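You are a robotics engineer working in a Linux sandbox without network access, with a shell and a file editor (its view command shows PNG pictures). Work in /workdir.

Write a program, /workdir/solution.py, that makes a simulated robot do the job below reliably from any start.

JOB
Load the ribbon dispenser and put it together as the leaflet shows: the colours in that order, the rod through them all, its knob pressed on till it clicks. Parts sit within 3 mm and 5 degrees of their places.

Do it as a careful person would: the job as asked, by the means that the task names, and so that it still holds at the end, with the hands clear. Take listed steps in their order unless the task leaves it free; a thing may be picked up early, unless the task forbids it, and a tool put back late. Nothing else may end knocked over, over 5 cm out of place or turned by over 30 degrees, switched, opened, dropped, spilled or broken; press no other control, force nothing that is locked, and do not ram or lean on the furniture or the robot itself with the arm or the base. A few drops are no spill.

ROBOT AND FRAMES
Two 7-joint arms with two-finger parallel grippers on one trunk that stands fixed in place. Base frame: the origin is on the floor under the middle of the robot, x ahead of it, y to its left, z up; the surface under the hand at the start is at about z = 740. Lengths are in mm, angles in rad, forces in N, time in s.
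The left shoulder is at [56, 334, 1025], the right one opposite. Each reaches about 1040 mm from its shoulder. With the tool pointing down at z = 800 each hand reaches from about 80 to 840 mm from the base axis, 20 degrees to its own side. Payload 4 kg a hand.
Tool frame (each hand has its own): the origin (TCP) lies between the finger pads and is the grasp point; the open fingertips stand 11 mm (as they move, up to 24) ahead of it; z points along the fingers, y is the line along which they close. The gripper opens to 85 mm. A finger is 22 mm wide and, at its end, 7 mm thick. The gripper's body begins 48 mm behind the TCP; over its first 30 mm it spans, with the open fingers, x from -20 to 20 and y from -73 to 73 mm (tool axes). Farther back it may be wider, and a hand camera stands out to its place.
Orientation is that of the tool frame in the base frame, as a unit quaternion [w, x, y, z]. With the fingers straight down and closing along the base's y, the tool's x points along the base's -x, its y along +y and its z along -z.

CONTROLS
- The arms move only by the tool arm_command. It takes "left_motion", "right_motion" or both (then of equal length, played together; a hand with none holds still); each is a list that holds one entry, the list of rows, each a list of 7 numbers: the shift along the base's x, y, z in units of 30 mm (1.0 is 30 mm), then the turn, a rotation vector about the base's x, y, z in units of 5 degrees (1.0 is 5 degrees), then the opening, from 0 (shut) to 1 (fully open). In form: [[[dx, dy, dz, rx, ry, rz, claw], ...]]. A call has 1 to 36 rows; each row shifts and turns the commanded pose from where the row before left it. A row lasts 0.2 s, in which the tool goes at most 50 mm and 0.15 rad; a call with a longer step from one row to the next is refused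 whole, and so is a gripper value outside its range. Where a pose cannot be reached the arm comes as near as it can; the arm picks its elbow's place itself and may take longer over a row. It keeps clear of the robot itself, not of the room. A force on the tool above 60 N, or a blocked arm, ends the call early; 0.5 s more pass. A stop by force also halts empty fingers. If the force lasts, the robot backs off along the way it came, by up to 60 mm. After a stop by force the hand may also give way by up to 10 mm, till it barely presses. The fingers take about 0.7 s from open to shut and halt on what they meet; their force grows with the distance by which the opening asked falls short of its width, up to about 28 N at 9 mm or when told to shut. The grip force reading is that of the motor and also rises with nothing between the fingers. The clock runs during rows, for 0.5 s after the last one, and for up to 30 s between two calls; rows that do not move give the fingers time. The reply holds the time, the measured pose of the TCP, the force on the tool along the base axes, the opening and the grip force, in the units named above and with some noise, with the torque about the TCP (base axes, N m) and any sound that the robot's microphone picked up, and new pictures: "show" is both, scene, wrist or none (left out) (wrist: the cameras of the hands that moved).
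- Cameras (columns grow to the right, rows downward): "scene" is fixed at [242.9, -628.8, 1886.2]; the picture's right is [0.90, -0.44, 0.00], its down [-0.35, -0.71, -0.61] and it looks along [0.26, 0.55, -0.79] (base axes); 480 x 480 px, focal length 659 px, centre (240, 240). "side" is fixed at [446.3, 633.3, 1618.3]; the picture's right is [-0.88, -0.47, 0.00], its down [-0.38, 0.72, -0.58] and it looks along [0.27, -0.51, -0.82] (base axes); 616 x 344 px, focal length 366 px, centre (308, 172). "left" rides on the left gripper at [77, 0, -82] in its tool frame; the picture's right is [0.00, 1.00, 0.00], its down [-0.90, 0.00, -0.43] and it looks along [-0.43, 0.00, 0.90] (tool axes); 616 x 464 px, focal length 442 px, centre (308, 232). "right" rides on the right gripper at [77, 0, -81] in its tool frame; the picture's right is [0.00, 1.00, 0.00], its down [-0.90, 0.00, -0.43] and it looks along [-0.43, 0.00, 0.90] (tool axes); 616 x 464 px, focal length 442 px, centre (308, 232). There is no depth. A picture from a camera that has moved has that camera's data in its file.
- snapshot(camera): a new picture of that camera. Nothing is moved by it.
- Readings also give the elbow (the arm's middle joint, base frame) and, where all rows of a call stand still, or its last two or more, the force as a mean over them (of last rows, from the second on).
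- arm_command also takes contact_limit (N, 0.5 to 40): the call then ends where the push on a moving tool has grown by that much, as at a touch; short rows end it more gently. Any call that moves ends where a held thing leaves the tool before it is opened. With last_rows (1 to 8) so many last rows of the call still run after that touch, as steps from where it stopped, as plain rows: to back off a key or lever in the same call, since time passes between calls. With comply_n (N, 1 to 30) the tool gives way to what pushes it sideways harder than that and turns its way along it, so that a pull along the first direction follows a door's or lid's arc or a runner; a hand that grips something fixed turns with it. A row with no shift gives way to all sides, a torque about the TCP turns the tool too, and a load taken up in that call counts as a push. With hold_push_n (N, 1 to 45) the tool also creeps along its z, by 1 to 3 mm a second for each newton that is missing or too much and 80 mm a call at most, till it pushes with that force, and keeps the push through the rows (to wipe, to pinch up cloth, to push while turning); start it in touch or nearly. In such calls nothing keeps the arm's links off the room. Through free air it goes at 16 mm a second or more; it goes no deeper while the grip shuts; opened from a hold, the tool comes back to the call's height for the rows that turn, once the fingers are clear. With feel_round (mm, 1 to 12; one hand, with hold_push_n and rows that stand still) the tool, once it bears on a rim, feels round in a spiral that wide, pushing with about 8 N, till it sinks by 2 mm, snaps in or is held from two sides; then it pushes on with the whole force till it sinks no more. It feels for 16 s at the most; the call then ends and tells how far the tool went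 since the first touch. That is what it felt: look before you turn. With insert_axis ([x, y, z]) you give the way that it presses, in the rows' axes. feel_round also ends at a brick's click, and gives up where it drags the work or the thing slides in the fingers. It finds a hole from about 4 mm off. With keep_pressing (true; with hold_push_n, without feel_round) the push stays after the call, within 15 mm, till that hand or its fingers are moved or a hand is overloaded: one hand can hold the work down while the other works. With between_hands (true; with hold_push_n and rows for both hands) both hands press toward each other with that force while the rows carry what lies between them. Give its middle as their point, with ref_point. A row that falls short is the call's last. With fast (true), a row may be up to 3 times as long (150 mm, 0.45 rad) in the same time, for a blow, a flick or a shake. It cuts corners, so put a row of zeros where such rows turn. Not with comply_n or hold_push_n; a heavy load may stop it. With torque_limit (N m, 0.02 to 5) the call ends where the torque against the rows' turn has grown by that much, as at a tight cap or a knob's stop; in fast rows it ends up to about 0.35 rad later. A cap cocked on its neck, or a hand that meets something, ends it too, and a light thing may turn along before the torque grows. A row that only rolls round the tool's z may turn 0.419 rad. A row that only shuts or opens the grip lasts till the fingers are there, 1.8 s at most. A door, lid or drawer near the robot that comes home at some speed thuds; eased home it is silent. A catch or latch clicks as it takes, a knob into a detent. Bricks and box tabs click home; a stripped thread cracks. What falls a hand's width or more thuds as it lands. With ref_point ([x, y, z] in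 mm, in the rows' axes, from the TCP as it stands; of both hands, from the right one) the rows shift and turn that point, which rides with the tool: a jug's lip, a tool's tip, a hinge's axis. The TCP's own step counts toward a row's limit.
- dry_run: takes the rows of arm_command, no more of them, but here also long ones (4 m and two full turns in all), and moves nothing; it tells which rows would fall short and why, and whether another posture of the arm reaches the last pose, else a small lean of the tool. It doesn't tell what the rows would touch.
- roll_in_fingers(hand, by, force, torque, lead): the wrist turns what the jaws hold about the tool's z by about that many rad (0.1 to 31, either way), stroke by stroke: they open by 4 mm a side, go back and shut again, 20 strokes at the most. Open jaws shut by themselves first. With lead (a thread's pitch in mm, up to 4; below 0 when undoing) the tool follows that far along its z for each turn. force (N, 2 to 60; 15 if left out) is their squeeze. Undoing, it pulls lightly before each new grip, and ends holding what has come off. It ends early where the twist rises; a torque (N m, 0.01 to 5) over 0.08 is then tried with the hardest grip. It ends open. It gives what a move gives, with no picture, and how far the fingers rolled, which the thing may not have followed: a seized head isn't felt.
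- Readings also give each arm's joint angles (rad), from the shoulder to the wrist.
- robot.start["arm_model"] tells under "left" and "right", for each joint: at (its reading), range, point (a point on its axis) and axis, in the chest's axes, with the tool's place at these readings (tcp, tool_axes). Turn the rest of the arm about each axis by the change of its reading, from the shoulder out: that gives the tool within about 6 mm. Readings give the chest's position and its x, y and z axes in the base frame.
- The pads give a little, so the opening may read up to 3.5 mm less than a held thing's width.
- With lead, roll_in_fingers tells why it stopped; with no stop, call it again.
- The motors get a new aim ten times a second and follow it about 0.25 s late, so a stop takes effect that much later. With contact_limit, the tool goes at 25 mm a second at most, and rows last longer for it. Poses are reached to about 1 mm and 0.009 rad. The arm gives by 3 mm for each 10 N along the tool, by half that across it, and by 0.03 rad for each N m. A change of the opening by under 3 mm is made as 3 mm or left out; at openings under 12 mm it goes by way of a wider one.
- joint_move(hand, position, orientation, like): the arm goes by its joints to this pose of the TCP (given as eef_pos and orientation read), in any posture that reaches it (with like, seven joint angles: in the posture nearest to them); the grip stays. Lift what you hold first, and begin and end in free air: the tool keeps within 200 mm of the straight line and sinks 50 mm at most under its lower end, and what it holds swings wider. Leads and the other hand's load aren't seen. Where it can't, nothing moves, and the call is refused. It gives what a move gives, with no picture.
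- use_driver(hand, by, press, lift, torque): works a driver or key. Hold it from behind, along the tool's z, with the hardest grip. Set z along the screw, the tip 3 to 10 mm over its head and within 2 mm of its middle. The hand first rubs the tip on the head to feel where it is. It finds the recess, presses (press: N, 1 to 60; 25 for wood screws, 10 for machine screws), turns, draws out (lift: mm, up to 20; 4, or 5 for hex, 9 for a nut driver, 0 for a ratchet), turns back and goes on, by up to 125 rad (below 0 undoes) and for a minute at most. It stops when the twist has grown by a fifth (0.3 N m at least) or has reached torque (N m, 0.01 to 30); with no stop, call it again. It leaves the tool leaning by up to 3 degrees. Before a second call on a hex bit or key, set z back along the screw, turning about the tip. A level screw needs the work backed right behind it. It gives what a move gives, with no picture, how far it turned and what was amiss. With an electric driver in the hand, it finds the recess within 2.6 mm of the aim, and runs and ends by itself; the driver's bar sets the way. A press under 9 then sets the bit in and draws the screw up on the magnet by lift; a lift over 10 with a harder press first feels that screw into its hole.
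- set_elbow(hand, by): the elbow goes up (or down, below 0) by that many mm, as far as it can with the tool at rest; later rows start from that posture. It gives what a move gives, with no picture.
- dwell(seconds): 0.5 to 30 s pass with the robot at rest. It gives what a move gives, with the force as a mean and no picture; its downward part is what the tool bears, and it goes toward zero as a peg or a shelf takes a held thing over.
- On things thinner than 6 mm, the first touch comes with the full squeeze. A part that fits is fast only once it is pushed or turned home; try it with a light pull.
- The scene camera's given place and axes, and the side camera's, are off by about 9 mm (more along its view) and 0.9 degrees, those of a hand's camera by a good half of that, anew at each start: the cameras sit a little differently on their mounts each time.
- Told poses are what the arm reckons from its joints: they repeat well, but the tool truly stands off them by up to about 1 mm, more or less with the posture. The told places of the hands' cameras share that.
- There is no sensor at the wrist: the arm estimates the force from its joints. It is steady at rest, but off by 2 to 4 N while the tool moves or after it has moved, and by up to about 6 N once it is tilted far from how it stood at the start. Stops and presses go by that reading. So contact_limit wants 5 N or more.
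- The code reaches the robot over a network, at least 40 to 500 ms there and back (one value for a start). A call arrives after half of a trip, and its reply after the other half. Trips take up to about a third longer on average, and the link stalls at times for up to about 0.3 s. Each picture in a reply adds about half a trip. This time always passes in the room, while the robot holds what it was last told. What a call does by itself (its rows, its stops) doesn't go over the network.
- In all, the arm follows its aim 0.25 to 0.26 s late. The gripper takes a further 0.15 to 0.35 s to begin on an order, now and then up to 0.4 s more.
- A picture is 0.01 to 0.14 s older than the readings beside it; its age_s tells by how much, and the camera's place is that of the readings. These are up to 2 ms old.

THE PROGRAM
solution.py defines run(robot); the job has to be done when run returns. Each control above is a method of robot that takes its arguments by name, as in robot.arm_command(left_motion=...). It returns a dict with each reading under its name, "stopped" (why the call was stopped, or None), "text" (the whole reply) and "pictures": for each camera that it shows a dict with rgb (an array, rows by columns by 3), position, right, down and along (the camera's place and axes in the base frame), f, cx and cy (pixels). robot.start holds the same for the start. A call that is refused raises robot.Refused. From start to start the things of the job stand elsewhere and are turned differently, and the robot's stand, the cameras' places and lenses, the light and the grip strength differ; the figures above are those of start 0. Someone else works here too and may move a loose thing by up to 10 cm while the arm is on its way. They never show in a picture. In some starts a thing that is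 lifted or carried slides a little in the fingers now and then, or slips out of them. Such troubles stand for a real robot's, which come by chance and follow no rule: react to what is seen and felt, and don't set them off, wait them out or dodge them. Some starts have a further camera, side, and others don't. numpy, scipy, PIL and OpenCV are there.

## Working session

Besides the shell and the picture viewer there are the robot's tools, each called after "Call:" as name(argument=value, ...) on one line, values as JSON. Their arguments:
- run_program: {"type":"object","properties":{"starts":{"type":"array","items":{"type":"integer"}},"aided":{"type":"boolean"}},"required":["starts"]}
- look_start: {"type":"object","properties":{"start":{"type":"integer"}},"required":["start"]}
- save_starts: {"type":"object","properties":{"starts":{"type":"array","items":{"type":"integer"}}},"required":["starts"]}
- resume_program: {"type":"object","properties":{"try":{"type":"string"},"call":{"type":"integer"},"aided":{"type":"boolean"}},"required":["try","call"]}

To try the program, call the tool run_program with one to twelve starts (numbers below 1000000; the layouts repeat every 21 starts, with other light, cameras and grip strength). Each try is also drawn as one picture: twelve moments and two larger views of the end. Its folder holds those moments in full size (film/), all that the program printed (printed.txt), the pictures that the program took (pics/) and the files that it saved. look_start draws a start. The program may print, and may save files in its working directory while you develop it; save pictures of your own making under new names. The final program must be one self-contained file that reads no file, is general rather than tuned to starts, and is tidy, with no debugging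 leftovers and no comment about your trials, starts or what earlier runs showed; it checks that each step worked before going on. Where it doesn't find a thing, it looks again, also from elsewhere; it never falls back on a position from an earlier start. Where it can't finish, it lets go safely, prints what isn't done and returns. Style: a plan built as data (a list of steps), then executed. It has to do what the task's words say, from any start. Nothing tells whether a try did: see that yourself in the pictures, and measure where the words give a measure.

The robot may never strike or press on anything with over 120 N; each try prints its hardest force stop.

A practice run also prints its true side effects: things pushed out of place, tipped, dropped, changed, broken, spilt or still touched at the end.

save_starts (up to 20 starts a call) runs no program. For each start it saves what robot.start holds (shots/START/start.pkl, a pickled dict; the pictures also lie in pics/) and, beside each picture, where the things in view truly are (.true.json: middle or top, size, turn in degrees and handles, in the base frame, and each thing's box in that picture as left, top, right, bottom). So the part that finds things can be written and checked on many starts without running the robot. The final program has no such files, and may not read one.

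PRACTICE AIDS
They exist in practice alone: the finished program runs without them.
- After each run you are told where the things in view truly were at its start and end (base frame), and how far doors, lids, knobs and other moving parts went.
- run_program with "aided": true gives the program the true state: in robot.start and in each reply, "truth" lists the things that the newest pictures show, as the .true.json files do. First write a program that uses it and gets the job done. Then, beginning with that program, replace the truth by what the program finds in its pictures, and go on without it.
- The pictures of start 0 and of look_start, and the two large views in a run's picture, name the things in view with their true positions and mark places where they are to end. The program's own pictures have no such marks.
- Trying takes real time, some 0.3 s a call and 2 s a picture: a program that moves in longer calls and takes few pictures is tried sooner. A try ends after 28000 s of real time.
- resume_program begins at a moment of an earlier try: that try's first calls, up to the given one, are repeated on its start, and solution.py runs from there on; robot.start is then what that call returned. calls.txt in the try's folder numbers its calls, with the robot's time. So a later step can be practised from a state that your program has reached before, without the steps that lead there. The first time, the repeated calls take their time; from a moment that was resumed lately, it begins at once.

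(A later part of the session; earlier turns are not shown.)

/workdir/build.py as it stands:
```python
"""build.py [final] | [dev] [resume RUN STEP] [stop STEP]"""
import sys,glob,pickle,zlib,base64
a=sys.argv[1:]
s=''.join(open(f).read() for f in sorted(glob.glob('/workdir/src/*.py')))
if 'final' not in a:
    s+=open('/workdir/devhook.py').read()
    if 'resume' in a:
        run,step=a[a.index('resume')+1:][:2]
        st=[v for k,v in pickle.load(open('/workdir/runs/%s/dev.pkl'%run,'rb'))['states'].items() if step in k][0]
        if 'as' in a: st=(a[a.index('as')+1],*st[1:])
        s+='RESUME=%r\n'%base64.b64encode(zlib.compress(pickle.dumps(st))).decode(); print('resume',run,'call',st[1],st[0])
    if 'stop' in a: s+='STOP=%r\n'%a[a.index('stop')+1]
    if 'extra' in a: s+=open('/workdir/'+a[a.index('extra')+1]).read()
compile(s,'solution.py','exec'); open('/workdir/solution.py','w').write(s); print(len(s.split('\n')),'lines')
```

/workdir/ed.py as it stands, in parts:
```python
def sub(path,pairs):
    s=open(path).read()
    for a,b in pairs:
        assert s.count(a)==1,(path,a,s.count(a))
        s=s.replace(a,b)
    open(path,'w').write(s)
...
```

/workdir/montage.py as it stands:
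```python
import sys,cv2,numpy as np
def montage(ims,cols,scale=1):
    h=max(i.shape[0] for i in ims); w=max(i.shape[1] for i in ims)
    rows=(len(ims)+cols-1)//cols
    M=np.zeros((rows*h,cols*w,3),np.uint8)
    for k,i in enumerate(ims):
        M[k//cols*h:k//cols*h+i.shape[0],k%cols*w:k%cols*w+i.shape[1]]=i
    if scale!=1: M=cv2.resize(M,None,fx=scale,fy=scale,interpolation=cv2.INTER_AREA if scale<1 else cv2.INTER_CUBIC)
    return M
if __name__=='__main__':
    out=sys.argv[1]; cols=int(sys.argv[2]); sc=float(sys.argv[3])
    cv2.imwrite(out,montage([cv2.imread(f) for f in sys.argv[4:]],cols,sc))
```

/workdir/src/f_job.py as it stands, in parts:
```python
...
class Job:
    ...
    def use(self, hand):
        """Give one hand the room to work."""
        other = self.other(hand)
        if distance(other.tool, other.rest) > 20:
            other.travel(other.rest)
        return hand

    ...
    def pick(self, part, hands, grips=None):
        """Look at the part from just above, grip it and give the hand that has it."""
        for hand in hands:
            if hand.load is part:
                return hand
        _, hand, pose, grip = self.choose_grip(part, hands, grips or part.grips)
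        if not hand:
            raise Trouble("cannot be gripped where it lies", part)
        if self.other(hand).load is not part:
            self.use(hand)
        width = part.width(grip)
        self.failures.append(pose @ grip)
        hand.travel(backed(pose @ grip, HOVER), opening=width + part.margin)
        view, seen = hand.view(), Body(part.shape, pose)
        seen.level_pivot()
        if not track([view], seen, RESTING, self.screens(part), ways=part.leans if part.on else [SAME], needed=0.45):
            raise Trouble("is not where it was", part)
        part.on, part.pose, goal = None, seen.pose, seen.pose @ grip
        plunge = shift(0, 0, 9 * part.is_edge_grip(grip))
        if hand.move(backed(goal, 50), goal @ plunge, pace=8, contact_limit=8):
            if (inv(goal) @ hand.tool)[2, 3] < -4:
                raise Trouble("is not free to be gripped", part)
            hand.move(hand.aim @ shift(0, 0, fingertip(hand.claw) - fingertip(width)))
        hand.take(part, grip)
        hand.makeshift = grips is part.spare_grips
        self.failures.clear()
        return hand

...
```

Call:
run_program(starts=[1,2,4,5,6,9])

```text
start 1: the program ran to its end; ended at 260 s after 126 calls; force stops 0; side effects: none; picture: runs/041_start1/film.png
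truly, at the start (base frame, mm): dispenser frame middle [695.0, -12.0, 782.0], turned -124.0 degrees; ribbon reel middle [717.0, 301.0, 777.0], turned 170.0 degrees; ribbon reel middle [615.0, 253.0, 777.0], turned 170.0 degrees; ribbon reel middle [706.0, 237.0, 777.0], turned 170.0 degrees; ribbon reel middle [638.0, 381.0, 777.0], turned 170.0 degrees; ribbon reel middle [729.0, 365.0, 777.0], turned 170.0 degrees; ribbon reel middle [627.0, 317.0, 777.0], turned 170.0 degrees; back panel middle [799.0, 286.0, 781.0], turned -100.0 degrees; notched guide middle [705.0, -325.0, 766.0], turned -90.0 degrees; reel rod middle [656.0, -325.0, 764.0], turned 0.0 degrees; dispenser lid middle [788.0, -325.0, 773.0], turned -90.0 degrees; end knob middle [605.0, -325.0, 759.0], turned 180.0 degrees; rod board middle [710.0, -325.0, 752.0], turned -90.0 degrees; reel rack middle [700.0, 304.0, 752.0], turned -100.0 degrees
truly, at the end (base frame, mm): dispenser frame middle [462.0, -2.0, 782.0], turned -87.0 degrees; ribbon reel middle [456.0, 83.0, 781.0], turned 3.0 degrees; ribbon reel middle [458.0, 49.0, 781.0], turned 3.0 degrees; ribbon reel middle [460.0, 15.0, 781.0], turned 3.0 degrees; ribbon reel middle [619.0, -6.0, 769.0], turned 180.0 degrees; ribbon reel middle [729.0, 365.0, 777.0], turned -10.0 degrees; ribbon reel middle [627.0, 317.0, 777.0], turned -10.0 degrees; back panel middle [799.0, 286.0, 781.0], turned -100.0 degrees; notched guide middle [705.0, -325.0, 766.0], turned -90.0 degrees; reel rod middle [656.0, -325.0, 764.0], turned 0.0 degrees; dispenser lid middle [788.0, -325.0, 773.0], turned -90.0 degrees; end knob middle [605.0, -325.0, 759.0], turned 180.0 degrees; reel rack middle [701.0, 304.0, 752.0], turned -100.0 degrees; rod board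 middle [710.0, -325.0, 752.0], turned -90.0 degrees
PUSH {'green': (-1, -38, -2, 3), 'press the knob': (-1, 42, 43, -1)} DROPS [['blue', -0.19, 0], ['rod', 0.66, 0]]
[p20 c86] load the green reel: the frame is not where it was
[p21 c92] load the green reel: the left arm was held up: out of reach
[p21 c95] load the green reel: the left arm was held up: out of reach
[p21 c98] load the green reel: the left arm was held up: out of reach
[p21 c101] load the green reel: the left arm was held up: out of reach
[p21 c104] load the green reel: the left arm was held up: out of reach
[p21 c107] load the green reel: the left arm was held up: out of reach
[p21 c110] load the green reel: the left arm was held up: out of reach
[p21 c113] load the green reel: the left arm was held up: out of reach
[p21 c116] load the green reel: the left arm was held up: out of reach
Not done: load the green reel; load the blue reel; load the purple reel; thread the rod; lay the knob on the mat; press the knob on; slot in the guide; draw the rack within reach; slot in the back panel; put the rack back; put the lid on
calls 126 pics 21 clock 260 real 322

start 2: the program ran to its end; ended at 294 s after 122 calls; force stops 0; side effects: none; picture: runs/041_start2/film.png
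truly, at the start (base frame, mm): dispenser frame middle [741.0, 151.0, 782.0], turned -62.0 degrees; ribbon reel middle [745.0, 481.0, 777.0], turned -163.0 degrees; ribbon reel middle [677.0, 391.0, 777.0], turned -163.0 degrees; ribbon reel middle [765.0, 419.0, 777.0], turned -163.0 degrees; ribbon reel middle [638.0, 515.0, 777.0], turned -163.0 degrees; ribbon reel middle [726.0, 543.0, 777.0], turned -163.0 degrees; ribbon reel middle [657.0, 453.0, 777.0], turned -163.0 degrees; back panel middle [824.0, 505.0, 781.0], turned -73.0 degrees; notched guide middle [755.0, -175.0, 766.0], turned -90.0 degrees; reel rod middle [706.0, -175.0, 764.0], turned 0.0 degrees; dispenser lid middle [838.0, -175.0, 773.0], turned -90.0 degrees; end knob middle [655.0, -175.0, 759.0], turned 180.0 degrees; reel rack middle [729.0, 476.0, 752.0], turned -73.0 degrees
truly, at the end (base frame, mm): dispenser frame middle [455.0, 34.0, 782.0], turned -92.0 degrees; ribbon reel middle [457.0, 119.0, 781.0], turned -2.0 degrees; ribbon reel middle [618.0, 20.0, 769.0], turned 0.0 degrees; ribbon reel middle [764.0, 418.0, 777.0], turned -163.0 degrees; ribbon reel middle [638.0, 515.0, 777.0], turned -163.0 degrees; ribbon reel middle [726.0, 542.0, 777.0], turned -163.0 degrees; ribbon reel middle [657.0, 453.0, 777.0], turned -163.0 degrees; back panel middle [824.0, 505.0, 781.0], turned -73.0 degrees; notched guide middle [755.0, -175.0, 766.0], turned -90.0 degrees; reel rod middle [706.0, -175.0, 764.0], turned 0.0 degrees; dispenser lid middle [838.0, -175.0, 773.0], turned -90.0 degrees; end knob middle [655.0, -175.0, 759.0], turned 180.0 degrees; reel rack middle [728.0, 475.0, 752.0], turned -73.0 degrees
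PUSH {'orange': (1, -45, 35, -2), 'back panel': (1, 50, 31, -9)} DROPS [['red', 0.75, 0], ['lid', -0.34, 0]]
[p10 c37] load the red reel: the red reel was dropped on purpose at 0.75
[p20 c82] load the orange reel: the frame is not where it was
[p21 c88] load the orange reel: the left arm was held up: out of reach
[p21 c91] load the orange reel: the left arm was held up: out of reach
[p21 c94] load the orange reel: the left arm was held up: out of reach
[p21 c97] load the orange reel: the left arm was held up: out of reach
[p21 c100] load the orange reel: the left arm was held up: out of reach
[p21 c103] load the orange reel: the left arm was held up: out of reach
[p21 c106] load the orange reel: the left arm was held up: out of reach
[p21 c109] load the orange reel: the left arm was held up: out of reach
[p21 c112] load the orange reel: the left arm was held up: out of reach
Not done: load the orange reel; load the yellow reel; load the green reel; load the blue reel; load the purple reel; thread the rod; lay the knob on the mat; press the knob on; slot in the guide; draw the rack within reach; slot in the back panel; put the rack back; put the lid on
calls 122 pics 21 clock 294 real 352

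start 4: the program ran to its end; ended at 802 s after 357 calls; force stops 0; side effects: none; picture: runs/041_start4/film.png
truly, at the start (base frame, mm): dispenser frame middle [749.0, 155.0, 782.0], turned -66.0 degrees; ribbon reel middle [741.0, 469.0, 777.0], turned 175.0 degrees; ribbon reel middle [644.0, 412.0, 777.0], turned 175.0 degrees; ribbon reel middle [735.0, 404.0, 777.0], turned 175.0 degrees; ribbon reel middle [655.0, 542.0, 777.0], turned 175.0 degrees; ribbon reel middle [747.0, 533.0, 777.0], turned 175.0 degrees; ribbon reel middle [649.0, 477.0, 777.0], turned 175.0 degrees; back panel middle [824.0, 461.0, 781.0], turned -95.0 degrees; notched guide middle [758.0, -182.0, 766.0], turned -88.0 degrees; reel rod middle [708.0, -183.0, 764.0], turned 2.0 degrees; dispenser lid middle [841.0, -179.0, 773.0], turned -88.0 degrees; end knob middle [657.0, -185.0, 759.0], turned -178.0 degrees; reel rack middle [724.0, 470.0, 752.0], turned -95.0 degrees
truly, at the end (base frame, mm): dispenser frame middle [480.0, -18.0, 782.0], turned -92.0 degrees; ribbon reel middle [483.0, 67.0, 781.0], turned 178.0 degrees; ribbon reel middle [483.0, 33.0, 781.0], turned 178.0 degrees; ribbon reel middle [480.0, -2.0, 781.0], turned 178.0 degrees; ribbon reel middle [481.0, -35.0, 781.0], turned -2.0 degrees; ribbon reel middle [478.0, -70.0, 781.0], turned -2.0 degrees; ribbon reel middle [477.0, -104.0, 781.0], turned -2.0 degrees; back panel middle [517.0, -19.0, 785.0], turned -92.0 degrees; notched guide middle [444.0, -17.0, 770.0], turned -92.0 degrees; reel rod middle [479.0, -22.0, 780.0], turned -2.0 degrees; dispenser lid middle [480.0, -19.0, 831.0], turned -92.0 degrees; end knob middle [484.0, 107.0, 780.0], turned 178.0 degrees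; reel rack middle [724.0, 469.0, 752.0], turned -95.0 degrees
PUSH {'thread': (-1, -42, -19, -8), 'in the guide': (1, 24, 1, 7)} DROPS [['blue', 0.67, 0], ['lid', 0.11, 0]]
[p22 c88] load the blue reel: the blue reel was dropped on purpose at 0.67
[p26 c100] load the blue reel: the blue reel is not free to be gripped
[p40 c166] thread the rod: the frame is not where it was
[p52 c256] slot in the guide: the frame is not where it was
[p69 c323] put the lid on: the lid was dropped on purpose at 0.11
The dispenser is loaded and put together.
calls 357 pics 77 clock 802 real 1147

start 5: the program ran to its end; ended at 199 s after 97 calls; force stops 0; side effects: none; picture: runs/041_start5/film.png
truly, at the start (base frame, mm): dispenser frame middle [685.0, 54.0, 782.0], turned -110.0 degrees; ribbon reel middle [745.0, 355.0, 777.0], turned 174.0 degrees; ribbon reel middle [647.0, 300.0, 777.0], turned 174.0 degrees; ribbon reel middle [738.0, 290.0, 777.0], turned 174.0 degrees; ribbon reel middle [661.0, 429.0, 777.0], turned 174.0 degrees; ribbon reel middle [752.0, 419.0, 777.0], turned 174.0 degrees; ribbon reel middle [654.0, 365.0, 777.0], turned 174.0 degrees; back panel middle [828.0, 346.0, 781.0], turned -96.0 degrees; notched guide middle [758.0, -285.0, 766.0], turned -89.0 degrees; reel rod middle [708.0, -286.0, 764.0], turned 1.0 degrees; dispenser lid middle [841.0, -283.0, 773.0], turned -89.0 degrees; end knob middle [658.0, -287.0, 759.0], turned -179.0 degrees; rod board middle [763.0, -285.0, 752.0], turned -89.0 degrees; reel rack middle [728.0, 357.0, 752.0], turned -96.0 degrees
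truly, at the end (base frame, mm): dispenser frame middle [455.0, 6.0, 782.0], turned -84.0 degrees; ribbon reel middle [446.0, 90.0, 781.0], turned 6.0 degrees; ribbon reel middle [619.0, 19.0, 769.0], turned -180.0 degrees; ribbon reel middle [738.0, 290.0, 777.0], turned 174.0 degrees; ribbon reel middle [661.0, 429.0, 777.0], turned 174.0 degrees; ribbon reel middle [752.0, 419.0, 777.0], turned 174.0 degrees; ribbon reel middle [654.0, 365.0, 777.0], turned 174.0 degrees; back panel middle [828.0, 346.0, 781.0], turned -96.0 degrees; notched guide middle [758.0, -285.0, 766.0], turned -89.0 degrees; reel rod middle [708.0, -286.0, 764.0], turned 1.0 degrees; dispenser lid middle [841.0, -283.0, 773.0], turned -89.0 degrees; end knob middle [658.0, -287.0, 759.0], turned -179.0 degrees; reel rack middle [728.0, 357.0, 752.0], turned -96.0 degrees; rod board middle [763.0, -285.0, 752.0], turned -89.0 degrees
PUSH {'orange': (1, -44, 9, 5), 'back panel': (-1, 19, 29, 1)} DROPS [['purple', -0.31, 0], ['rod', 0.55, 0]]
[p14 c57] load the orange reel: the frame is not where it was
[p15 c63] load the orange reel: the left arm was held up: out of reach
[p15 c66] load the orange reel: the left arm was held up: out of reach
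[p15 c69] load the orange reel: the left arm was held up: out of reach
[p15 c72] load the orange reel: the left arm was held up: out of reach
[p15 c75] load the orange reel: the left arm was held up: out of reach
[p15 c78] load the orange reel: the left arm was held up: out of reach
[p15 c81] load the orange reel: the left arm was held up: out of reach
[p15 c84] load the orange reel: the left arm was held up: out of reach
[p15 c87] load the orange reel: the left arm was held up: out of reach
Not done: load the orange reel; load the yellow reel; load the green reel; load the blue reel; load the purple reel; thread the rod; lay the knob on the mat; press the knob on; slot in the guide; draw the rack within reach; slot in the back panel; put the rack back; put the lid on
calls 97 pics 15 clock 199 real 248

start 6: the program ran to its end; ended at 896 s after 358 calls; force stops 0; side effects: none; picture: runs/041_start6/film.png
truly, at the start (base frame, mm): dispenser frame middle [649.0, -44.0, 782.0], turned -73.0 degrees; ribbon reel middle [692.0, 226.0, 777.0], turned 178.0 degrees; ribbon reel middle [598.0, 164.0, 777.0], turned 178.0 degrees; ribbon reel middle [690.0, 161.0, 777.0], turned 178.0 degrees; ribbon reel middle [603.0, 294.0, 777.0], turned 178.0 degrees; ribbon reel middle [695.0, 291.0, 777.0], turned 178.0 degrees; ribbon reel middle [600.0, 229.0, 777.0], turned 178.0 degrees; back panel middle [775.0, 222.0, 781.0], turned -92.0 degrees; notched guide middle [709.0, -356.0, 766.0], turned -91.0 degrees; reel rod middle [659.0, -355.0, 764.0], turned -1.0 degrees; dispenser lid middle [792.0, -358.0, 773.0], turned -91.0 degrees; end knob middle [608.0, -354.0, 759.0], turned 179.0 degrees; reel rack middle [675.0, 226.0, 752.0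], turned -92.0 degrees; rod board middle [714.0, -357.0, 752.0], turned -91.0 degrees
truly, at the end (base frame, mm): dispenser frame middle [512.0, 6.0, 782.0], turned -104.0 degrees; ribbon reel middle [534.0, 88.0, 781.0], turned -14.0 degrees; ribbon reel middle [525.0, 55.0, 781.0], turned -14.0 degrees; ribbon reel middle [517.0, 22.0, 781.0], turned 166.0 degrees; ribbon reel middle [509.0, -11.0, 781.0], turned -14.0 degrees; ribbon reel middle [501.0, -43.0, 781.0], turned 166.0 degrees; ribbon reel middle [492.0, -76.0, 781.0], turned -14.0 degrees; back panel middle [548.0, -3.0, 785.0], turned -104.0 degrees; notched guide middle [477.0, 15.0, 770.0], turned -104.0 degrees; reel rod middle [511.0, 2.0, 780.0], turned -14.0 degrees; dispenser lid middle [512.0, 5.0, 831.0], turned -104.0 degrees; end knob middle [543.0, 127.0, 780.0], turned 166.0 degrees; reel rack middle [675.0, 227.0, 752.0], turned -93.0 degrees; rod board middle [713.0, -357.0, 752.0], turned -91.0 degrees
PUSH {'thread': (-1, -18, 17, -6), 'back panel': (1, 29, 37, -8)} DROPS [['purple', 0.32, 0], ['lid', 0.92, 0]]
[p8 c23] stand the frame on the mat: the frame is not where it was
[p29 c120] load the purple reel: the purple reel was dropped on purpose at 0.32
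[p40 c174] thread the rod: the frame is not where it was
[p59 c291] slot in the back panel: the frame is not where it was
[p67 c324] put the lid on: the lid was dropped on purpose at 0.92
The dispenser is loaded and put together.
calls 358 pics 75 clock 895 real 1298

start 9: the program ran to its end; ended at 406 s after 164 calls; force stops 0; side effects: none; picture: runs/041_start9/film.png
truly, at the start (base frame, mm): dispenser frame middle [642.0, -38.0, 782.0], turned -114.0 degrees; ribbon reel middle [696.0, 295.0, 777.0], turned 179.0 degrees; ribbon reel middle [603.0, 232.0, 777.0], turned 179.0 degrees; ribbon reel middle [695.0, 230.0, 777.0], turned 179.0 degrees; ribbon reel middle [605.0, 362.0, 777.0], turned 179.0 degrees; ribbon reel middle [697.0, 360.0, 777.0], turned 179.0 degrees; ribbon reel middle [604.0, 297.0, 777.0], turned 179.0 degrees; back panel middle [779.0, 294.0, 781.0], turned -91.0 degrees; notched guide middle [705.0, -325.0, 766.0], turned -90.0 degrees; reel rod middle [656.0, -325.0, 764.0], turned 0.0 degrees; dispenser lid middle [788.0, -325.0, 773.0], turned -90.0 degrees; end knob middle [605.0, -325.0, 759.0], turned 180.0 degrees; rod board middle [710.0, -325.0, 752.0], turned -90.0 degrees
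truly, at the end (base frame, mm): dispenser frame middle [462.0, 28.0, 782.0], turned -96.0 degrees; ribbon reel middle [470.0, 113.0, 781.0], turned 174.0 degrees; ribbon reel middle [467.0, 78.0, 781.0], turned 174.0 degrees; ribbon reel middle [464.0, 45.0, 781.0], turned 174.0 degrees; ribbon reel middle [457.0, -22.0, 781.0], turned 174.0 degrees; ribbon reel middle [619.0, 0.0, 769.0], turned -180.0 degrees; back panel middle [780.0, 294.0, 781.0], turned -91.0 degrees; notched guide middle [705.0, -325.0, 766.0], turned -90.0 degrees; reel rod middle [656.0, -325.0, 764.0], turned 0.0 degrees; dispenser lid middle [788.0, -325.0, 773.0], turned -90.0 degrees; end knob middle [605.0, -325.0, 759.0], turned 180.0 degrees; reel rack middle [679.0, 296.0, 752.0], turned -91.0 degrees; rod board middle [710.0, -325.0, 752.0], turned -90.0 degrees
PUSH {'purple': (-1, -38, 33, -6), 'in the guide': (1, 44, -33, 9)} DROPS [['red', -0.08, 0], ['rod', -0.56, 0]]
[p10 c37] load the red reel: the red reel was dropped on purpose at -0.08
[p29 c125] load the purple reel: the left arm was held up: out of reach
[p29 c127] load the purple reel: the left arm was held up: out of reach
[p29 c130] load the purple reel: the left arm was held up: out of reach
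[p29 c132] load the purple reel: the left arm was held up: out of reach
[p29 c135] load the purple reel: the left arm was held up: out of reach
[p30 c139] load the purple reel: the frame is not where it was
[p31 c145] load the purple reel: the left arm was held up: out of reach
[p31 c148] load the purple reel: the left arm was held up: out of reach
[p31 c151] load the purple reel: the left arm was held up: out of reach
[p31 c154] load the purple reel: the left arm was held up: out of reach
Not done: load the purple reel; thread the rod; lay the knob on the mat; press the knob on; slot in the guide; draw the rack within reach; slot in the back panel; put the rack back; put the lid on
calls 164 pics 31 clock 405 real 521
```

```bash
cd /workdir; for rc in "041_start1 84 95" "041_start2 80 91" "041_start9 122 127"; do set -- $rc; awk -v a="c$2" -v b="c$3" '$1==a{p=1} p{print} $1==b{exit}' runs/$1/log.txt | grep -v '^  view' | sed -E 's/ +/ /g; s/ ?T \[[^]]*\]//; s/ F \[[^]]*\]//; s/ moved.*//' | cut -c1-330; echo; done
```

```text
 c84 t194 l n6 d[ 0.7 -0.1 84.2] r[0.1 0.1 0.3] @ [639.4, 381.2, 870.1] o 57.3 J [0.1, 0.8, 0.4, -0.3, -1.1] 
 c85 t197 l n16 d[-139. -400.9 -28.4] r[ 0. -0.1 10.3] @ [500.0, -18.9, 841.2] o 57.3 J [0.9, 0.8, 0.4, -0.4, -2.0] 
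 fit p20 frame FAIL m0.38 n209 [500.32 -1.46 740. 0. 0. 0.44]
!! TROUBLE the frame is not where it was
== recover load the green reel#86
 c87 t199 r n1 d[0. 0. 0.] r[-0. 0. -0.] @ [429.0, -349.1, 1018.6] o 16.3 J [-0.1, 0.2, -0.1, 0.0, 0.0] 
 c88 t203 l n17 d[-70.5 368.5 179.2] r[ -0.1 0.1 -90.4] @ [429.7, 348.5, 1020.1] o 57.3 J [0.2, 0.2, 0.3, -0.1, 0.1] 
 c89 t207 r n11 d[ 5.2 348.5 34.2] r[ -0. -25. -0.] @ [434.8, -0.4, 1052.8] o 85.1 J [0.7, 0.3, -0.3, 0.5, -1.2] 
 fit p21 ? OK m0.84 n1976 [463.08 -1.83 740.83 0.02 -0.02 3.2 ]
== load the green reel (call 90, t207)
 c91 t218 l n1 d[ 0.2 -0.8 0. ] r[-0.1 0.2 0.2] @ [430.0, 347.8, 1020.0] o 57.3 J [0.2, 0.2, 0.3, -0.1, 0.1] 
 c92 t221 l n20 d[ 33.8 -367.7 -178.2] r[ 0.3 -0.1 93. ] @ [454.1, 93.9, 916.5] o 57.3 J [0.8, 0.5, 0.4, -0.2, -1.4] 
!! TROUBLE the left arm was held up: out of reach
== recover load the green reel#92
 c93 t222 r n1 d[0. 0. 0.] r[ 0. -0. 0.] @ [434.3, -2.1, 1053.0] o 84.9 J [0.7, 0.3, -0.3, 0.5, -1.2] 
== load the green reel (call 93, t222)
 c94 t223 l n1 d[-0.8 0.8 0.8] r[-0.3 -0.3 -0.3] @ [453.6, 94.5, 916.4] o 57.3 J [0.8, 0.5, 0.4, -0.2, -1.4] 
 c95 t224 l n7 d[ 9.4 -113.1 -74.6] r[ 0.9 0.3 28.8] @ [453.6, 93.8, 916.4] o 57.3 J [0.8, 0.5, 0.4, -0.2, -1.4] 

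 c80 t221 l n6 d[-0.7 -0.7 84.1] r[-0.2 -0. -0.1] @ [674.6, 390.6, 870.2] o 57.1 J [0.3, 1.1, 1.1, -0.9, -1.3] 
 c81 t224 l n14 d[-175.3 -340.2 -28.8] r[ 0. -0. -17.2] @ [499.4, 50.0, 841.5] o 57.1 J [1.2, 1.0, 1.1, -0.9, -1.4] 
 fit p20 frame FAIL m0.20 n318 [499.06 -0.15 740. 0. 0. 0.03]
!! TROUBLE the frame is not where it was
== recover load the orange reel#82
 c83 t226 r n1 d[0. 0. 0.] r[-0. 0. 0.] @ [429.6, -349.4, 1019.9] o 85.2 J [-0.1, 0.2, -0.0, 0.0, 0.1] 
 c84 t230 l n17 d[-69.4 299.4 179.5] r[ 0.1 -0.1 -90. ] @ [430.7, 349.7, 1020.2] o 57.1 J [0.8, 0.3, 1.0, -0.2, 0.3] 
 c85 t233 r n11 d[ 3.9 349.8 34.1] r[ 0. -25. 0.] @ [433.0, 0.8, 1054.0] o 85.2 J [0.7, 0.3, -0.3, 0.5, -1.2] 
 fit p21 ? OK m0.89 n1266 [454.45 33.9 739.84 -0.01 0.01 -2.05]
== load the orange reel (call 86, t233)
 c87 t243 l n1 d[-0.1 -0.5 -0.1] r[ 0.1 -0.1 -0. ] @ [430.8, 348.7, 1020.2] o 57.1 J [0.8, 0.3, 1.0, -0.2, 0.3] 
 c88 t248 l n19 d[ 26.3 -264.8 -178.3] r[-0.2 0.1 87.9] @ [455.5, 102.8, 879.8] o 57.1 J [1.0, 0.6, 0.8, -0.5, -1.5] 
!! TROUBLE the left arm was held up: out of reach
== recover load the orange reel#88
 c89 t250 r n1 d[0. 0. 0.] r[ 0. -0. 0.] @ [433.0, 0.8, 1054.0] o 85.2 J [0.7, 0.3, -0.3, 0.5, -1.2] 
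== load the orange reel (call 89, t250)
 c90 t250 l n1 d[-0.8 0.8 0.8] r[ 0.2 -0.1 -0.3] @ [454.4, 103.8, 880.9] o 57.1 J [1.0, 0.6, 0.8, -0.5, -1.5] 
 c91 t252 l n3 d[ 1.8 -18.3 -38.2] r[-0.2 0.1 6.6] @ [454.6, 103.7, 880.9] o 57.1 J [1.0, 0.6, 0.8, -0.5, -1.5] 

 c122 t320 l n10 d[ 0. 0.6 -69.4] r[ 0.1 -0. -0. ] @ [605.1, 299.2, 785.8] o 70.4 J [0.2, 0.9, 0.3, -0.3, -1.3] {'contact_limit': 8} 
 c123 t322 l n1 d[0. 0. 0.] r[0. 0. 0.] @ [605.1, 299.0, 786.1] o 57.6 J [0.2, 0.9, 0.3, -0.3, -1.3] 
 c124 t324 l n6 d[-0.3 0.6 84. ] r[-0.3 0.1 0.3] @ [604.4, 299.3, 870.0] o 57.6 J [0.3, 0.7, 0.4, -0.3, -1.4] 
 c125 t328 l n15 d[-104.4 -387.3 -28.2] r[ 0. -0.1 0.6] @ [500.3, -89.5, 851.3] o 57.3 J [0.9, 0.9, 0.4, -0.3, -2.1] 
!! TROUBLE the left arm was held up: out of reach
== recover load the purple reel#125
 c126 t329 r n1 d[0. 0. 0.] r[ 0. -0. 0.] @ [428.0, -349.4, 1020.5] o 16.3 J [-0.0, 0.2, 0.1, -0.0, 0.1] 
== load the purple reel (call 126, t329)
 c127 t331 l n2 d[-0.4 -0.8 19.1] r[-0.3 0.3 0. ] @ [499.2, -88.7, 859.5] o 57.3 J [0.9, 0.9, 0.4, -0.3, -2.1] 
```

```bash
cd /workdir; python - <<'E'
from ed import *
sub('src/f_job.py',[('''            if hand.load is part:
                return hand
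        _, hand, pose, grip''','''            if hand.load is part:
                return self.use(hand)
        _, hand, pose, grip''')])
E
python build.py extra x3.py
```

```text
1734 lines
```

Call:
run_program(starts=[1,2,5,9])

```text
start 1: the program ran to its end; ended at 783 s after 341 calls; force stops 0; side effects: none; picture: runs/042_start1/film.png
truly, at the start (base frame, mm): dispenser frame middle [695.0, -12.0, 782.0], turned -124.0 degrees; ribbon reel middle [717.0, 301.0, 777.0], turned 170.0 degrees; ribbon reel middle [615.0, 253.0, 777.0], turned 170.0 degrees; ribbon reel middle [706.0, 237.0, 777.0], turned 170.0 degrees; ribbon reel middle [638.0, 381.0, 777.0], turned 170.0 degrees; ribbon reel middle [729.0, 365.0, 777.0], turned 170.0 degrees; ribbon reel middle [627.0, 317.0, 777.0], turned 170.0 degrees; back panel middle [799.0, 286.0, 781.0], turned -100.0 degrees; notched guide middle [705.0, -325.0, 766.0], turned -90.0 degrees; reel rod middle [656.0, -325.0, 764.0], turned 0.0 degrees; dispenser lid middle [788.0, -325.0, 773.0], turned -90.0 degrees; end knob middle [605.0, -325.0, 759.0], turned 180.0 degrees; rod board middle [710.0, -325.0, 752.0], turned -90.0 degrees; reel rack middle [700.0, 304.0, 752.0], turned -100.0 degrees
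truly, at the end (base frame, mm): dispenser frame middle [505.0, 39.0, 782.0], turned -88.0 degrees; ribbon reel middle [501.0, 125.0, 781.0], turned 2.0 degrees; ribbon reel middle [503.0, 91.0, 781.0], turned -178.0 degrees; ribbon reel middle [505.0, 56.0, 781.0], turned 2.0 degrees; ribbon reel middle [505.0, 23.0, 781.0], turned 2.0 degrees; ribbon reel middle [507.0, -11.0, 781.0], turned 2.0 degrees; ribbon reel middle [509.0, -46.0, 781.0], turned -178.0 degrees; back panel middle [541.0, 41.0, 785.0], turned -88.0 degrees; notched guide middle [468.0, 37.0, 770.0], turned -88.0 degrees; reel rod middle [504.0, 36.0, 780.0], turned -178.0 degrees; dispenser lid middle [505.0, 40.0, 831.0], turned -88.0 degrees; end knob middle [500.0, 164.0, 780.0], turned -178.0 degrees; reel rack middle [701.0, 303.0, 752.0], turned -100.0 degrees; rod board middle [710.0, -325.0, 752.0], turned -90.0 degrees
PUSH {'green': (-1, -38, -2, 3), 'press the knob': (-1, 42, 43, -1)} DROPS [['blue', -0.19, 0], ['rod', 0.66, 0]]
[p8 c23] stand the frame on the mat: the frame is not where it was
[p24 c108] load the green reel: the frame is not where it was
[p28 c129] load the blue reel: the blue reel was dropped on purpose at -0.19
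[p38 c167] thread the rod: the rod was dropped on purpose at 0.66
[p49 c230] press the knob on: the frame is not where it was
The dispenser is loaded and put together.
calls 341 pics 71 clock 782 real 983

start 2: the program ran to its end; ended at 874 s after 351 calls; force stops 0; side effects: none; picture: runs/042_start2/film.png
truly, at the start (base frame, mm): dispenser frame middle [741.0, 151.0, 782.0], turned -62.0 degrees; ribbon reel middle [745.0, 481.0, 777.0], turned -163.0 degrees; ribbon reel middle [677.0, 391.0, 777.0], turned -163.0 degrees; ribbon reel middle [765.0, 419.0, 777.0], turned -163.0 degrees; ribbon reel middle [638.0, 515.0, 777.0], turned -163.0 degrees; ribbon reel middle [726.0, 543.0, 777.0], turned -163.0 degrees; ribbon reel middle [657.0, 453.0, 777.0], turned -163.0 degrees; back panel middle [824.0, 505.0, 781.0], turned -73.0 degrees; notched guide middle [755.0, -175.0, 766.0], turned -90.0 degrees; reel rod middle [706.0, -175.0, 764.0], turned 0.0 degrees; dispenser lid middle [838.0, -175.0, 773.0], turned -90.0 degrees; end knob middle [655.0, -175.0, 759.0], turned 180.0 degrees; reel rack middle [729.0, 476.0, 752.0], turned -73.0 degrees
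truly, at the end (base frame, mm): dispenser frame middle [504.0, 58.0, 782.0], turned -100.0 degrees; ribbon reel middle [518.0, 143.0, 781.0], turned -10.0 degrees; ribbon reel middle [513.0, 109.0, 781.0], turned -10.0 degrees; ribbon reel middle [506.0, 75.0, 781.0], turned 170.0 degrees; ribbon reel middle [501.0, 42.0, 781.0], turned -10.0 degrees; ribbon reel middle [495.0, 9.0, 781.0], turned 170.0 degrees; ribbon reel middle [489.0, -25.0, 781.0], turned 170.0 degrees; back panel middle [540.0, 52.0, 785.0], turned -100.0 degrees; notched guide middle [467.0, 65.0, 770.0], turned -100.0 degrees; reel rod middle [503.0, 55.0, 780.0], turned -10.0 degrees; dispenser lid middle [503.0, 59.0, 831.0], turned -100.0 degrees; end knob middle [525.0, 182.0, 780.0], turned 170.0 degrees; reel rack middle [728.0, 476.0, 752.0], turned -72.0 degrees
PUSH {'orange': (1, -45, 35, -2), 'back panel': (1, 50, 31, -9)} DROPS [['red', 0.75, 0], ['lid', -0.34, 0]]
[p8 c23] stand the frame on the mat: the frame is not where it was
[p14 c54] load the red reel: the red reel was dropped on purpose at 0.75
[p22 c90] load the orange reel: the frame is not where it was
[p56 c281] slot in the back panel: the frame is not where it was
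[p64 c317] put the lid on: the lid was dropped on purpose at -0.34
The dispenser is loaded and put together.
calls 351 pics 72 clock 874 real 1111

start 5: the program ran to its end; ended at 734 s after 331 calls; force stops 0; side effects: none; picture: runs/042_start5/film.png
truly, at the start (base frame, mm): dispenser frame middle [685.0, 54.0, 782.0], turned -110.0 degrees; ribbon reel middle [745.0, 355.0, 777.0], turned 174.0 degrees; ribbon reel middle [647.0, 300.0, 777.0], turned 174.0 degrees; ribbon reel middle [738.0, 290.0, 777.0], turned 174.0 degrees; ribbon reel middle [661.0, 429.0, 777.0], turned 174.0 degrees; ribbon reel middle [752.0, 419.0, 777.0], turned 174.0 degrees; ribbon reel middle [654.0, 365.0, 777.0], turned 174.0 degrees; back panel middle [828.0, 346.0, 781.0], turned -96.0 degrees; notched guide middle [758.0, -285.0, 766.0], turned -89.0 degrees; reel rod middle [708.0, -286.0, 764.0], turned 1.0 degrees; dispenser lid middle [841.0, -283.0, 773.0], turned -89.0 degrees; end knob middle [658.0, -287.0, 759.0], turned -179.0 degrees; rod board middle [763.0, -285.0, 752.0], turned -89.0 degrees; reel rack middle [728.0, 357.0, 752.0], turned -96.0 degrees
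truly, at the end (base frame, mm): dispenser frame middle [474.0, 35.0, 782.0], turned -84.0 degrees; ribbon reel middle [465.0, 120.0, 781.0], turned -174.0 degrees; ribbon reel middle [469.0, 86.0, 781.0], turned -174.0 degrees; ribbon reel middle [472.0, 52.0, 781.0], turned -174.0 degrees; ribbon reel middle [476.0, 18.0, 781.0], turned -174.0 degrees; ribbon reel middle [480.0, -16.0, 781.0], turned -174.0 degrees; ribbon reel middle [484.0, -49.0, 781.0], turned 7.0 degrees; back panel middle [511.0, 38.0, 785.0], turned -84.0 degrees; notched guide middle [438.0, 30.0, 770.0], turned -84.0 degrees; reel rod middle [474.0, 31.0, 780.0], turned 6.0 degrees; dispenser lid middle [474.0, 35.0, 831.0], turned -84.0 degrees; end knob middle [459.0, 159.0, 780.0], turned 6.0 degrees; reel rack middle [729.0, 356.0, 752.0], turned -96.0 degrees; rod board middle [764.0, -285.0, 752.0], turned -88.0 degrees
PUSH {'orange': (1, -44, 9, 5), 'back panel': (-1, 19, 29, 1)} DROPS [['purple', -0.31, 0], ['rod', 0.55, 0]]
[p14 c60] load the orange reel: the frame is not where it was
[p27 c117] load the purple reel: the purple reel was dropped on purpose at -0.31
[p34 c143] thread the rod: the rod was dropped on purpose at 0.55
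[p56 c272] slot in the back panel: the frame is not where it was
The dispenser is loaded and put together.
calls 331 pics 69 clock 734 real 952

start 9: the program ran to its end; ended at 1167 s after 433 calls; force stops 0; side effects: none; picture: runs/042_start9/film.png
truly, at the start (base frame, mm): dispenser frame middle [642.0, -38.0, 782.0], turned -114.0 degrees; ribbon reel middle [696.0, 295.0, 777.0], turned 179.0 degrees; ribbon reel middle [603.0, 232.0, 777.0], turned 179.0 degrees; ribbon reel middle [695.0, 230.0, 777.0], turned 179.0 degrees; ribbon reel middle [605.0, 362.0, 777.0], turned 179.0 degrees; ribbon reel middle [697.0, 360.0, 777.0], turned 179.0 degrees; ribbon reel middle [604.0, 297.0, 777.0], turned 179.0 degrees; back panel middle [779.0, 294.0, 781.0], turned -91.0 degrees; notched guide middle [705.0, -325.0, 766.0], turned -90.0 degrees; reel rod middle [656.0, -325.0, 764.0], turned 0.0 degrees; dispenser lid middle [788.0, -325.0, 773.0], turned -90.0 degrees; end knob middle [605.0, -325.0, 759.0], turned 180.0 degrees; rod board middle [710.0, -325.0, 752.0], turned -90.0 degrees
truly, at the end (base frame, mm): dispenser frame middle [503.0, -2.0, 782.0], turned -87.0 degrees; ribbon reel middle [499.0, 83.0, 781.0], turned -177.0 degrees; ribbon reel middle [500.0, 48.0, 781.0], turned -177.0 degrees; ribbon reel middle [502.0, 15.0, 781.0], turned 4.0 degrees; ribbon reel middle [503.0, -19.0, 781.0], turned 3.0 degrees; ribbon reel middle [504.0, -53.0, 781.0], turned -177.0 degrees; ribbon reel middle [506.0, -88.0, 781.0], turned -177.0 degrees; back panel middle [540.0, 0.0, 785.0], turned -87.0 degrees; notched guide middle [466.0, -5.0, 770.0], turned -87.0 degrees; reel rod middle [502.0, -6.0, 780.0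], turned 3.0 degrees; dispenser lid middle [503.0, -1.0, 831.0], turned -87.0 degrees; end knob middle [495.0, 123.0, 780.0], turned -177.0 degrees; reel rack middle [679.0, 297.0, 752.0], turned -91.0 degrees; rod board middle [710.0, -325.0, 752.0], turned -90.0 degrees
PUSH {'purple': (-1, -38, 33, -6), 'in the guide': (1, 44, -33, 9)} DROPS [['red', -0.08, 0], ['rod', -0.56, 0]]
[p10 c37] load the red reel: the red reel was dropped on purpose at -0.08
[p29 c125] load the purple reel: the left arm was held up: out of reach
[p29 c128] load the purple reel: the left arm was held up: out of reach
[p29 c130] load the purple reel: the left arm was held up: out of reach
[p30 c134] load the purple reel: the frame is not where it was
[p35 c155] thread the rod: the rod was dropped on purpose at -0.56
[p45 c209] press the knob on: the knob slipped out of the fingers
[p49 c221] press the knob on: the knob is not free to be gripped
[p53 c234] press the knob on: the knob is not free to be gripped
[p57 c246] press the knob on: the knob is not free to be gripped
[p68 c314] slot in the guide: the frame is not where it was
[p78 c354] slot in the back panel: the panel slipped out of the fingers
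[p82 c367] slot in the back panel: the panel slipped out of the fingers
The dispenser is loaded and put together.
calls 433 pics 98 clock 1167 real 1384
```

```bash
cd /workdir; ./C 042_start9 200 262 150 | grep -v "^ c.* n1 d\[0. 0. 0.\]" | head -80; R=runs/042_start9; python montage.py v/m.jpg 2 1 $R/f047.jpg $R/f048.jpg $R/f049.jpg $R/f053.jpg
```

```text
 c201 t547 r n2 d[0. 0. 70.] @ [619.8, -3.5, 839.7] F [-0.5, -1.1, 0.2] o 35.8 
 fit p44 knob OK m0.94 n115 [622.18 -10.65 750.92 -0. 0. -0.3]
== press the knob on (call 202, t547)
 c203 t552 r n15 d[-190.5 -348.6 181.3] r[0.1 -0.1 -90.] @ [429.2, -352.0, 1019.9] F [-0.7, -0.5, 0.0] o 35.8 
 c204 t557 l n18 d[192.3 -337.7 -183.] r[-10.2 10.2 89.7] @ [622.5, 13.5, 836.9] F [0.7, 0.7, 0.3] o 35.8 
 fit p45 knob OK m0.91 n120 [623.48 -13.02 751.09 0. -0. 0.29]
 c206 t562 l n10 d[1.3 -2.2 -69.4] r[0. -0. 0.7] @ [623.0, 11.3, 767.5] F [0.0, 1.2, 1.0] o 35.8 {'cl': 8} 
 c208 t567 l n9 d[-0.6 0.4 124.3] @ [622.3, 11.5, 891.3] F [-0.2, -1.0, -0.4] o 21.1 
 c209 t568 l n9 d[-143.4 167.3 -0.] r[0. 0. -6.3] @ [545.4, 100.7, 892.4] F [0.3, 1.7, 0.2] o 0.0 ['heard: thud', 'STOP 5 : the held thing left the to
!! TROUBLE the knob slipped out of the fingers
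== recover press the knob on#209
 c212 t577 l n21 d[-66.4 -23.3 161.9] r[25.9 -26.9 -87.1] @ [478.3, 77.7, 1054.1] F [-0.5, 1.5, -0.5] o 85.1 
 out p46 knob OK m0.91 n108 mid [593. 66. 751.] z-row [0.01 -0.97 -0.23] yaw -114
 c214 t584 l n6 d[2.9 34.1 -151.9] r[0. -19. -0.] @ [481.4, 111.8, 901.4] F [-0.5, 0.7, -0.1] o 85.1 
 c216 t588 l n8 d[110.1 -90.7 36.8] r[-0. 36. 0.] @ [591.9, 21.2, 938.1] F [-0.7, 0.0, 0.5] o 85.1 
 fit p48 frame OK m0.82 n276 [462.31 29.22 739.95 -0. -0.01 -5.78]
 fit p48 knob OK m0.73 n221 [590.73 66.53 759.4 -88.29 -54.38 45.81]
 out p48 knob OK m0.83 n220 mid [590. 67. 750.] z-row [-0.03 -0.99 -0.12] yaw 81
== press the knob on (call 217, t588)
 c218 t596 l n11 d[-161.8 329.6 80.8] r[-0. 7.9 0.] @ [428.8, 351.1, 1019.5] F [-1.0, -0.7, 1.9] o 85.1 
 c219 t600 r n13 d[148.7 405.6 -182.5] r[13.1 -46.9 21.2] @ [577.5, 53.7, 837.9] F [-0.5, -2.6, 1.0] o 35.8 
 fit p49 knob OK m0.59 n109 [592.43 68.45 760.5 -50. -81.52 86.67]
 c221 t604 r n10 d[-1.8 7.4 -71.4] r[0. 0. -0.2] @ [576.6, 60.4, 781.6] F [0.1, -3.9, 0.1] o 35.8 {'cl': 8} ["STOP 10 : the force on the tool changed 
!! TROUBLE the knob is not free to be gripped
== recover press the knob on#221
 c223 t607 r n3 d[0. 0. 87.5] @ [575.5, 59.6, 869.0] F [0.3, -2.1, -0.1] o 35.8 
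 c224 t611 r n14 d[-148.2 -411.1 150.] r[-12.9 47. -21.5] @ [426.6, -351.7, 1019.2] F [-0.3, -0.4, 0.5] o 35.8 
 c225 t615 l n10 d[97.6 -281.5 34.1] r[-0. -25. 0.] @ [526.6, 69.8, 1054.1] F [0.2, 0.2, 0.4] o 85.1 
 out p50 knob OK m0.75 n110 mid [591. 64. 756.] z-row [-0.02 -0.97 -0.25] yaw -167
 c227 t622 l n6 d[-47.4 40.8 -146.1] r[0. -19. -0.] @ [479.3, 110.1, 908.0] F [0.1, -0.4, 1.2] o 85.1 
 c229 t626 l n8 d[109.8 -90.3 36.7] r[-0. 36. 0.] @ [589.0, 19.7, 943.7] F [-1.3, 0.9, 1.4] o 85.1 
 fit p52 frame OK m0.80 n313 [462.67 29.02 739.99 0. -0.01 -5.77]
 fit p52 knob OK m0.69 n222 [590.94 66.41 760.08 -102.51 -14.36 13.78]
 out p52 knob OK m0.76 n221 mid [589. 68. 750.] z-row [0.06 -0.96 0.27] yaw 65
== press the knob on (call 230, t626)
 c231 t634 l n11 d[-159.6 331. 75.5] r[0. 8. 0.] @ [430.1, 350.4, 1020.1] F [0.5, 1.0, -0.1] o 85.1 
 c232 t638 r n14 d[153.2 428.6 -180.3] r[-14.9 -35.8 -35.2] @ [580.2, 77.0, 838.2] F [-0.4, -1.8, -0.3] o 35.8 
 fit p53 knob OK m0.60 n110 [592.16 65.33 760.16 -69.94 -32.08 47.58]
 c234 t642 r n10 d[-1.3 -1.6 -70.1] r[-0. -0. -0.2] @ [580.4, 76.6, 786.9] F [-0.1, -1.0, 0.0] o 35.8 {'cl': 8} ["STOP 9 : the force on the tool chang
!! TROUBLE the knob is not free to be gripped
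== recover press the knob on#234
 c236 t645 r n2 d[0. 0. 81.9] @ [580.4, 76.1, 869.3] F [-0.1, -1.1, 0.3] o 35.8 
 c237 t649 r n14 d[-152.1 -424.8 150.] r[14.5 35.6 35.4] @ [427.3, -348.7, 1018.9] F [-0.1, -0.1, -0.3] o 35.8 
 c238 t653 l n10 d[96.8 -284.7 34.1] r[0. -25. -0.] @ [526.5, 66.0, 1055.0] F [-0.4, 0.3, 1.0] o 85.1 
 out p54 knob OK m0.83 n109 mid [590. 66. 756.] z-row [0.01 -1. -0.01] yaw 80
 c240 t659 l n6 d[-47.3 46.5 -147.] r[0. -19. -0.] @ [479.7, 112.8, 907.3] F [-0.9, 1.2, -0.1] o 85.1 
 c242 t663 l n8 d[110. -89.9 36.1] r[0. 36.1 0.] @ [588.9, 22.2, 943.4] F [-0.7, -1.0, 1.6] o 85.1 
 fit p56 frame OK m0.78 n307 [462.23 28.97 740.06 -0. -0.01 -5.78]
 fit p56 knob OK m0.90 n222 [590.93 66.31 759.38 -47.56 96.07 -95.66]
 out p56 knob OK m0.90 n222 mid [591. 66. 749.] z-row [-0. -1. -0.] yaw 43
== press the knob on (call 243, t663)
 c244 t673 l n19 d[-4.3 60. -108.8] r[-25.1 -36.2 -69.4] @ [584.3, 82.1, 835.2] F [-0.1, 2.3, 2.0] o 35.8 
 fit p57 knob OK m0.73 n108 [591. 66.02 759.32 -88.8 -16.07 16.21]
 c246 t678 l n10 d[0.5 -0.2 -69.3] r[0.1 0. 0.] @ [584.7, 80.6, 776.3] F [-1.0, 1.5, 0.9] o 35.8 {'cl': 8} ["STOP 10 : the force on the tool changed b
!! TROUBLE the knob is not free to be gripped
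== recover press the knob on#246
 c247 t679 l n3 d[0. 0. 94.2] @ [584.3, 82.0, 871.5] F [-0.7, 1.1, -0.7] o 35.8 
 c249 t686 l n17 d[-58.8 -13.8 184.1] r[16.3 23. 69.3] @ [525.6, 68.4, 1055.6] F [0.1, -0.1, 1.0] o 85.1 
 out p58 knob OK m0.83 n109 mid [591. 66. 751.] z-row [-0.02 -1. 0.01] yaw 82
 c251 t693 l n6 d[-46.2 44.4 -152.6] r[-0. -19. 0.] @ [480.0, 112.6, 903.0] F [-1.7, 0.0, -0.6] o 85.1 
 c253 t696 l n8 d[110. -90. 36.5] r[-0. 36. 0.] @ [590.1, 22.7, 939.9] F [0.0, 0.2, 0.4] o 85.1 
 fit p60 frame OK m0.79 n292 [462.35 29.27 740. -0. -0.01 -5.61]
 fit p60 knob OK m0.91 n222 [591.2 66.3 759.21 -88.91 -15.75 16.55]
 out p60 knob OK m0.90 n222 mid [591. 66. 749.] z-row [-0. -1. -0.] yaw 126
== press the knob on (call 254, t696)
 c255 t704 l n11 d[-160. 328.6 81.6] r[-0. 8. -0.] @ [429.7, 351.4, 1021.1] F [0.7, 1.4, -0.5] o 85.1 
 c256 t709 r n20 d[156.2 400.8 -185.3] r[29.9 -41.8 70.6] @ [584.4, 53.2, 834.4] F [-0.3, -1.3, 0.3] o 35.8 
 fit p61 knob OK m0.69 n108 [590.38 69.94 759.27 -19.74 -116.51 116.89]
 c258 t713 r n10 d[0.8 0.5 -69.3] r[-0. -0. 0.1] @ [585.2, 53.1, 764.6] F [-0.1, -0.9, 2.1] o 35.8 {'cl': 8} 
 c260 t718 r n7 d[-0. -0.1 92.1] r[0.1 -0.2 -0.3] @ [585.2, 52.9, 857.8] F [0.1, -2.0, 0.6] o 22.1 
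 c261 t726 r n36 d[24.8 -50. 7.] r[-12.8 52. -113.2] @ [610.7, 3.2, 864.8] F [-0.3, 0.2, 0.3] o 22.1 
 c262 t731 r n18 d[10.3 -20.9 -85.1] r[23.5 10.3 -47.2] @ [620.9, -18.5, 779.7] F [0.9, -0.1, 0.7] o 22.1 
```

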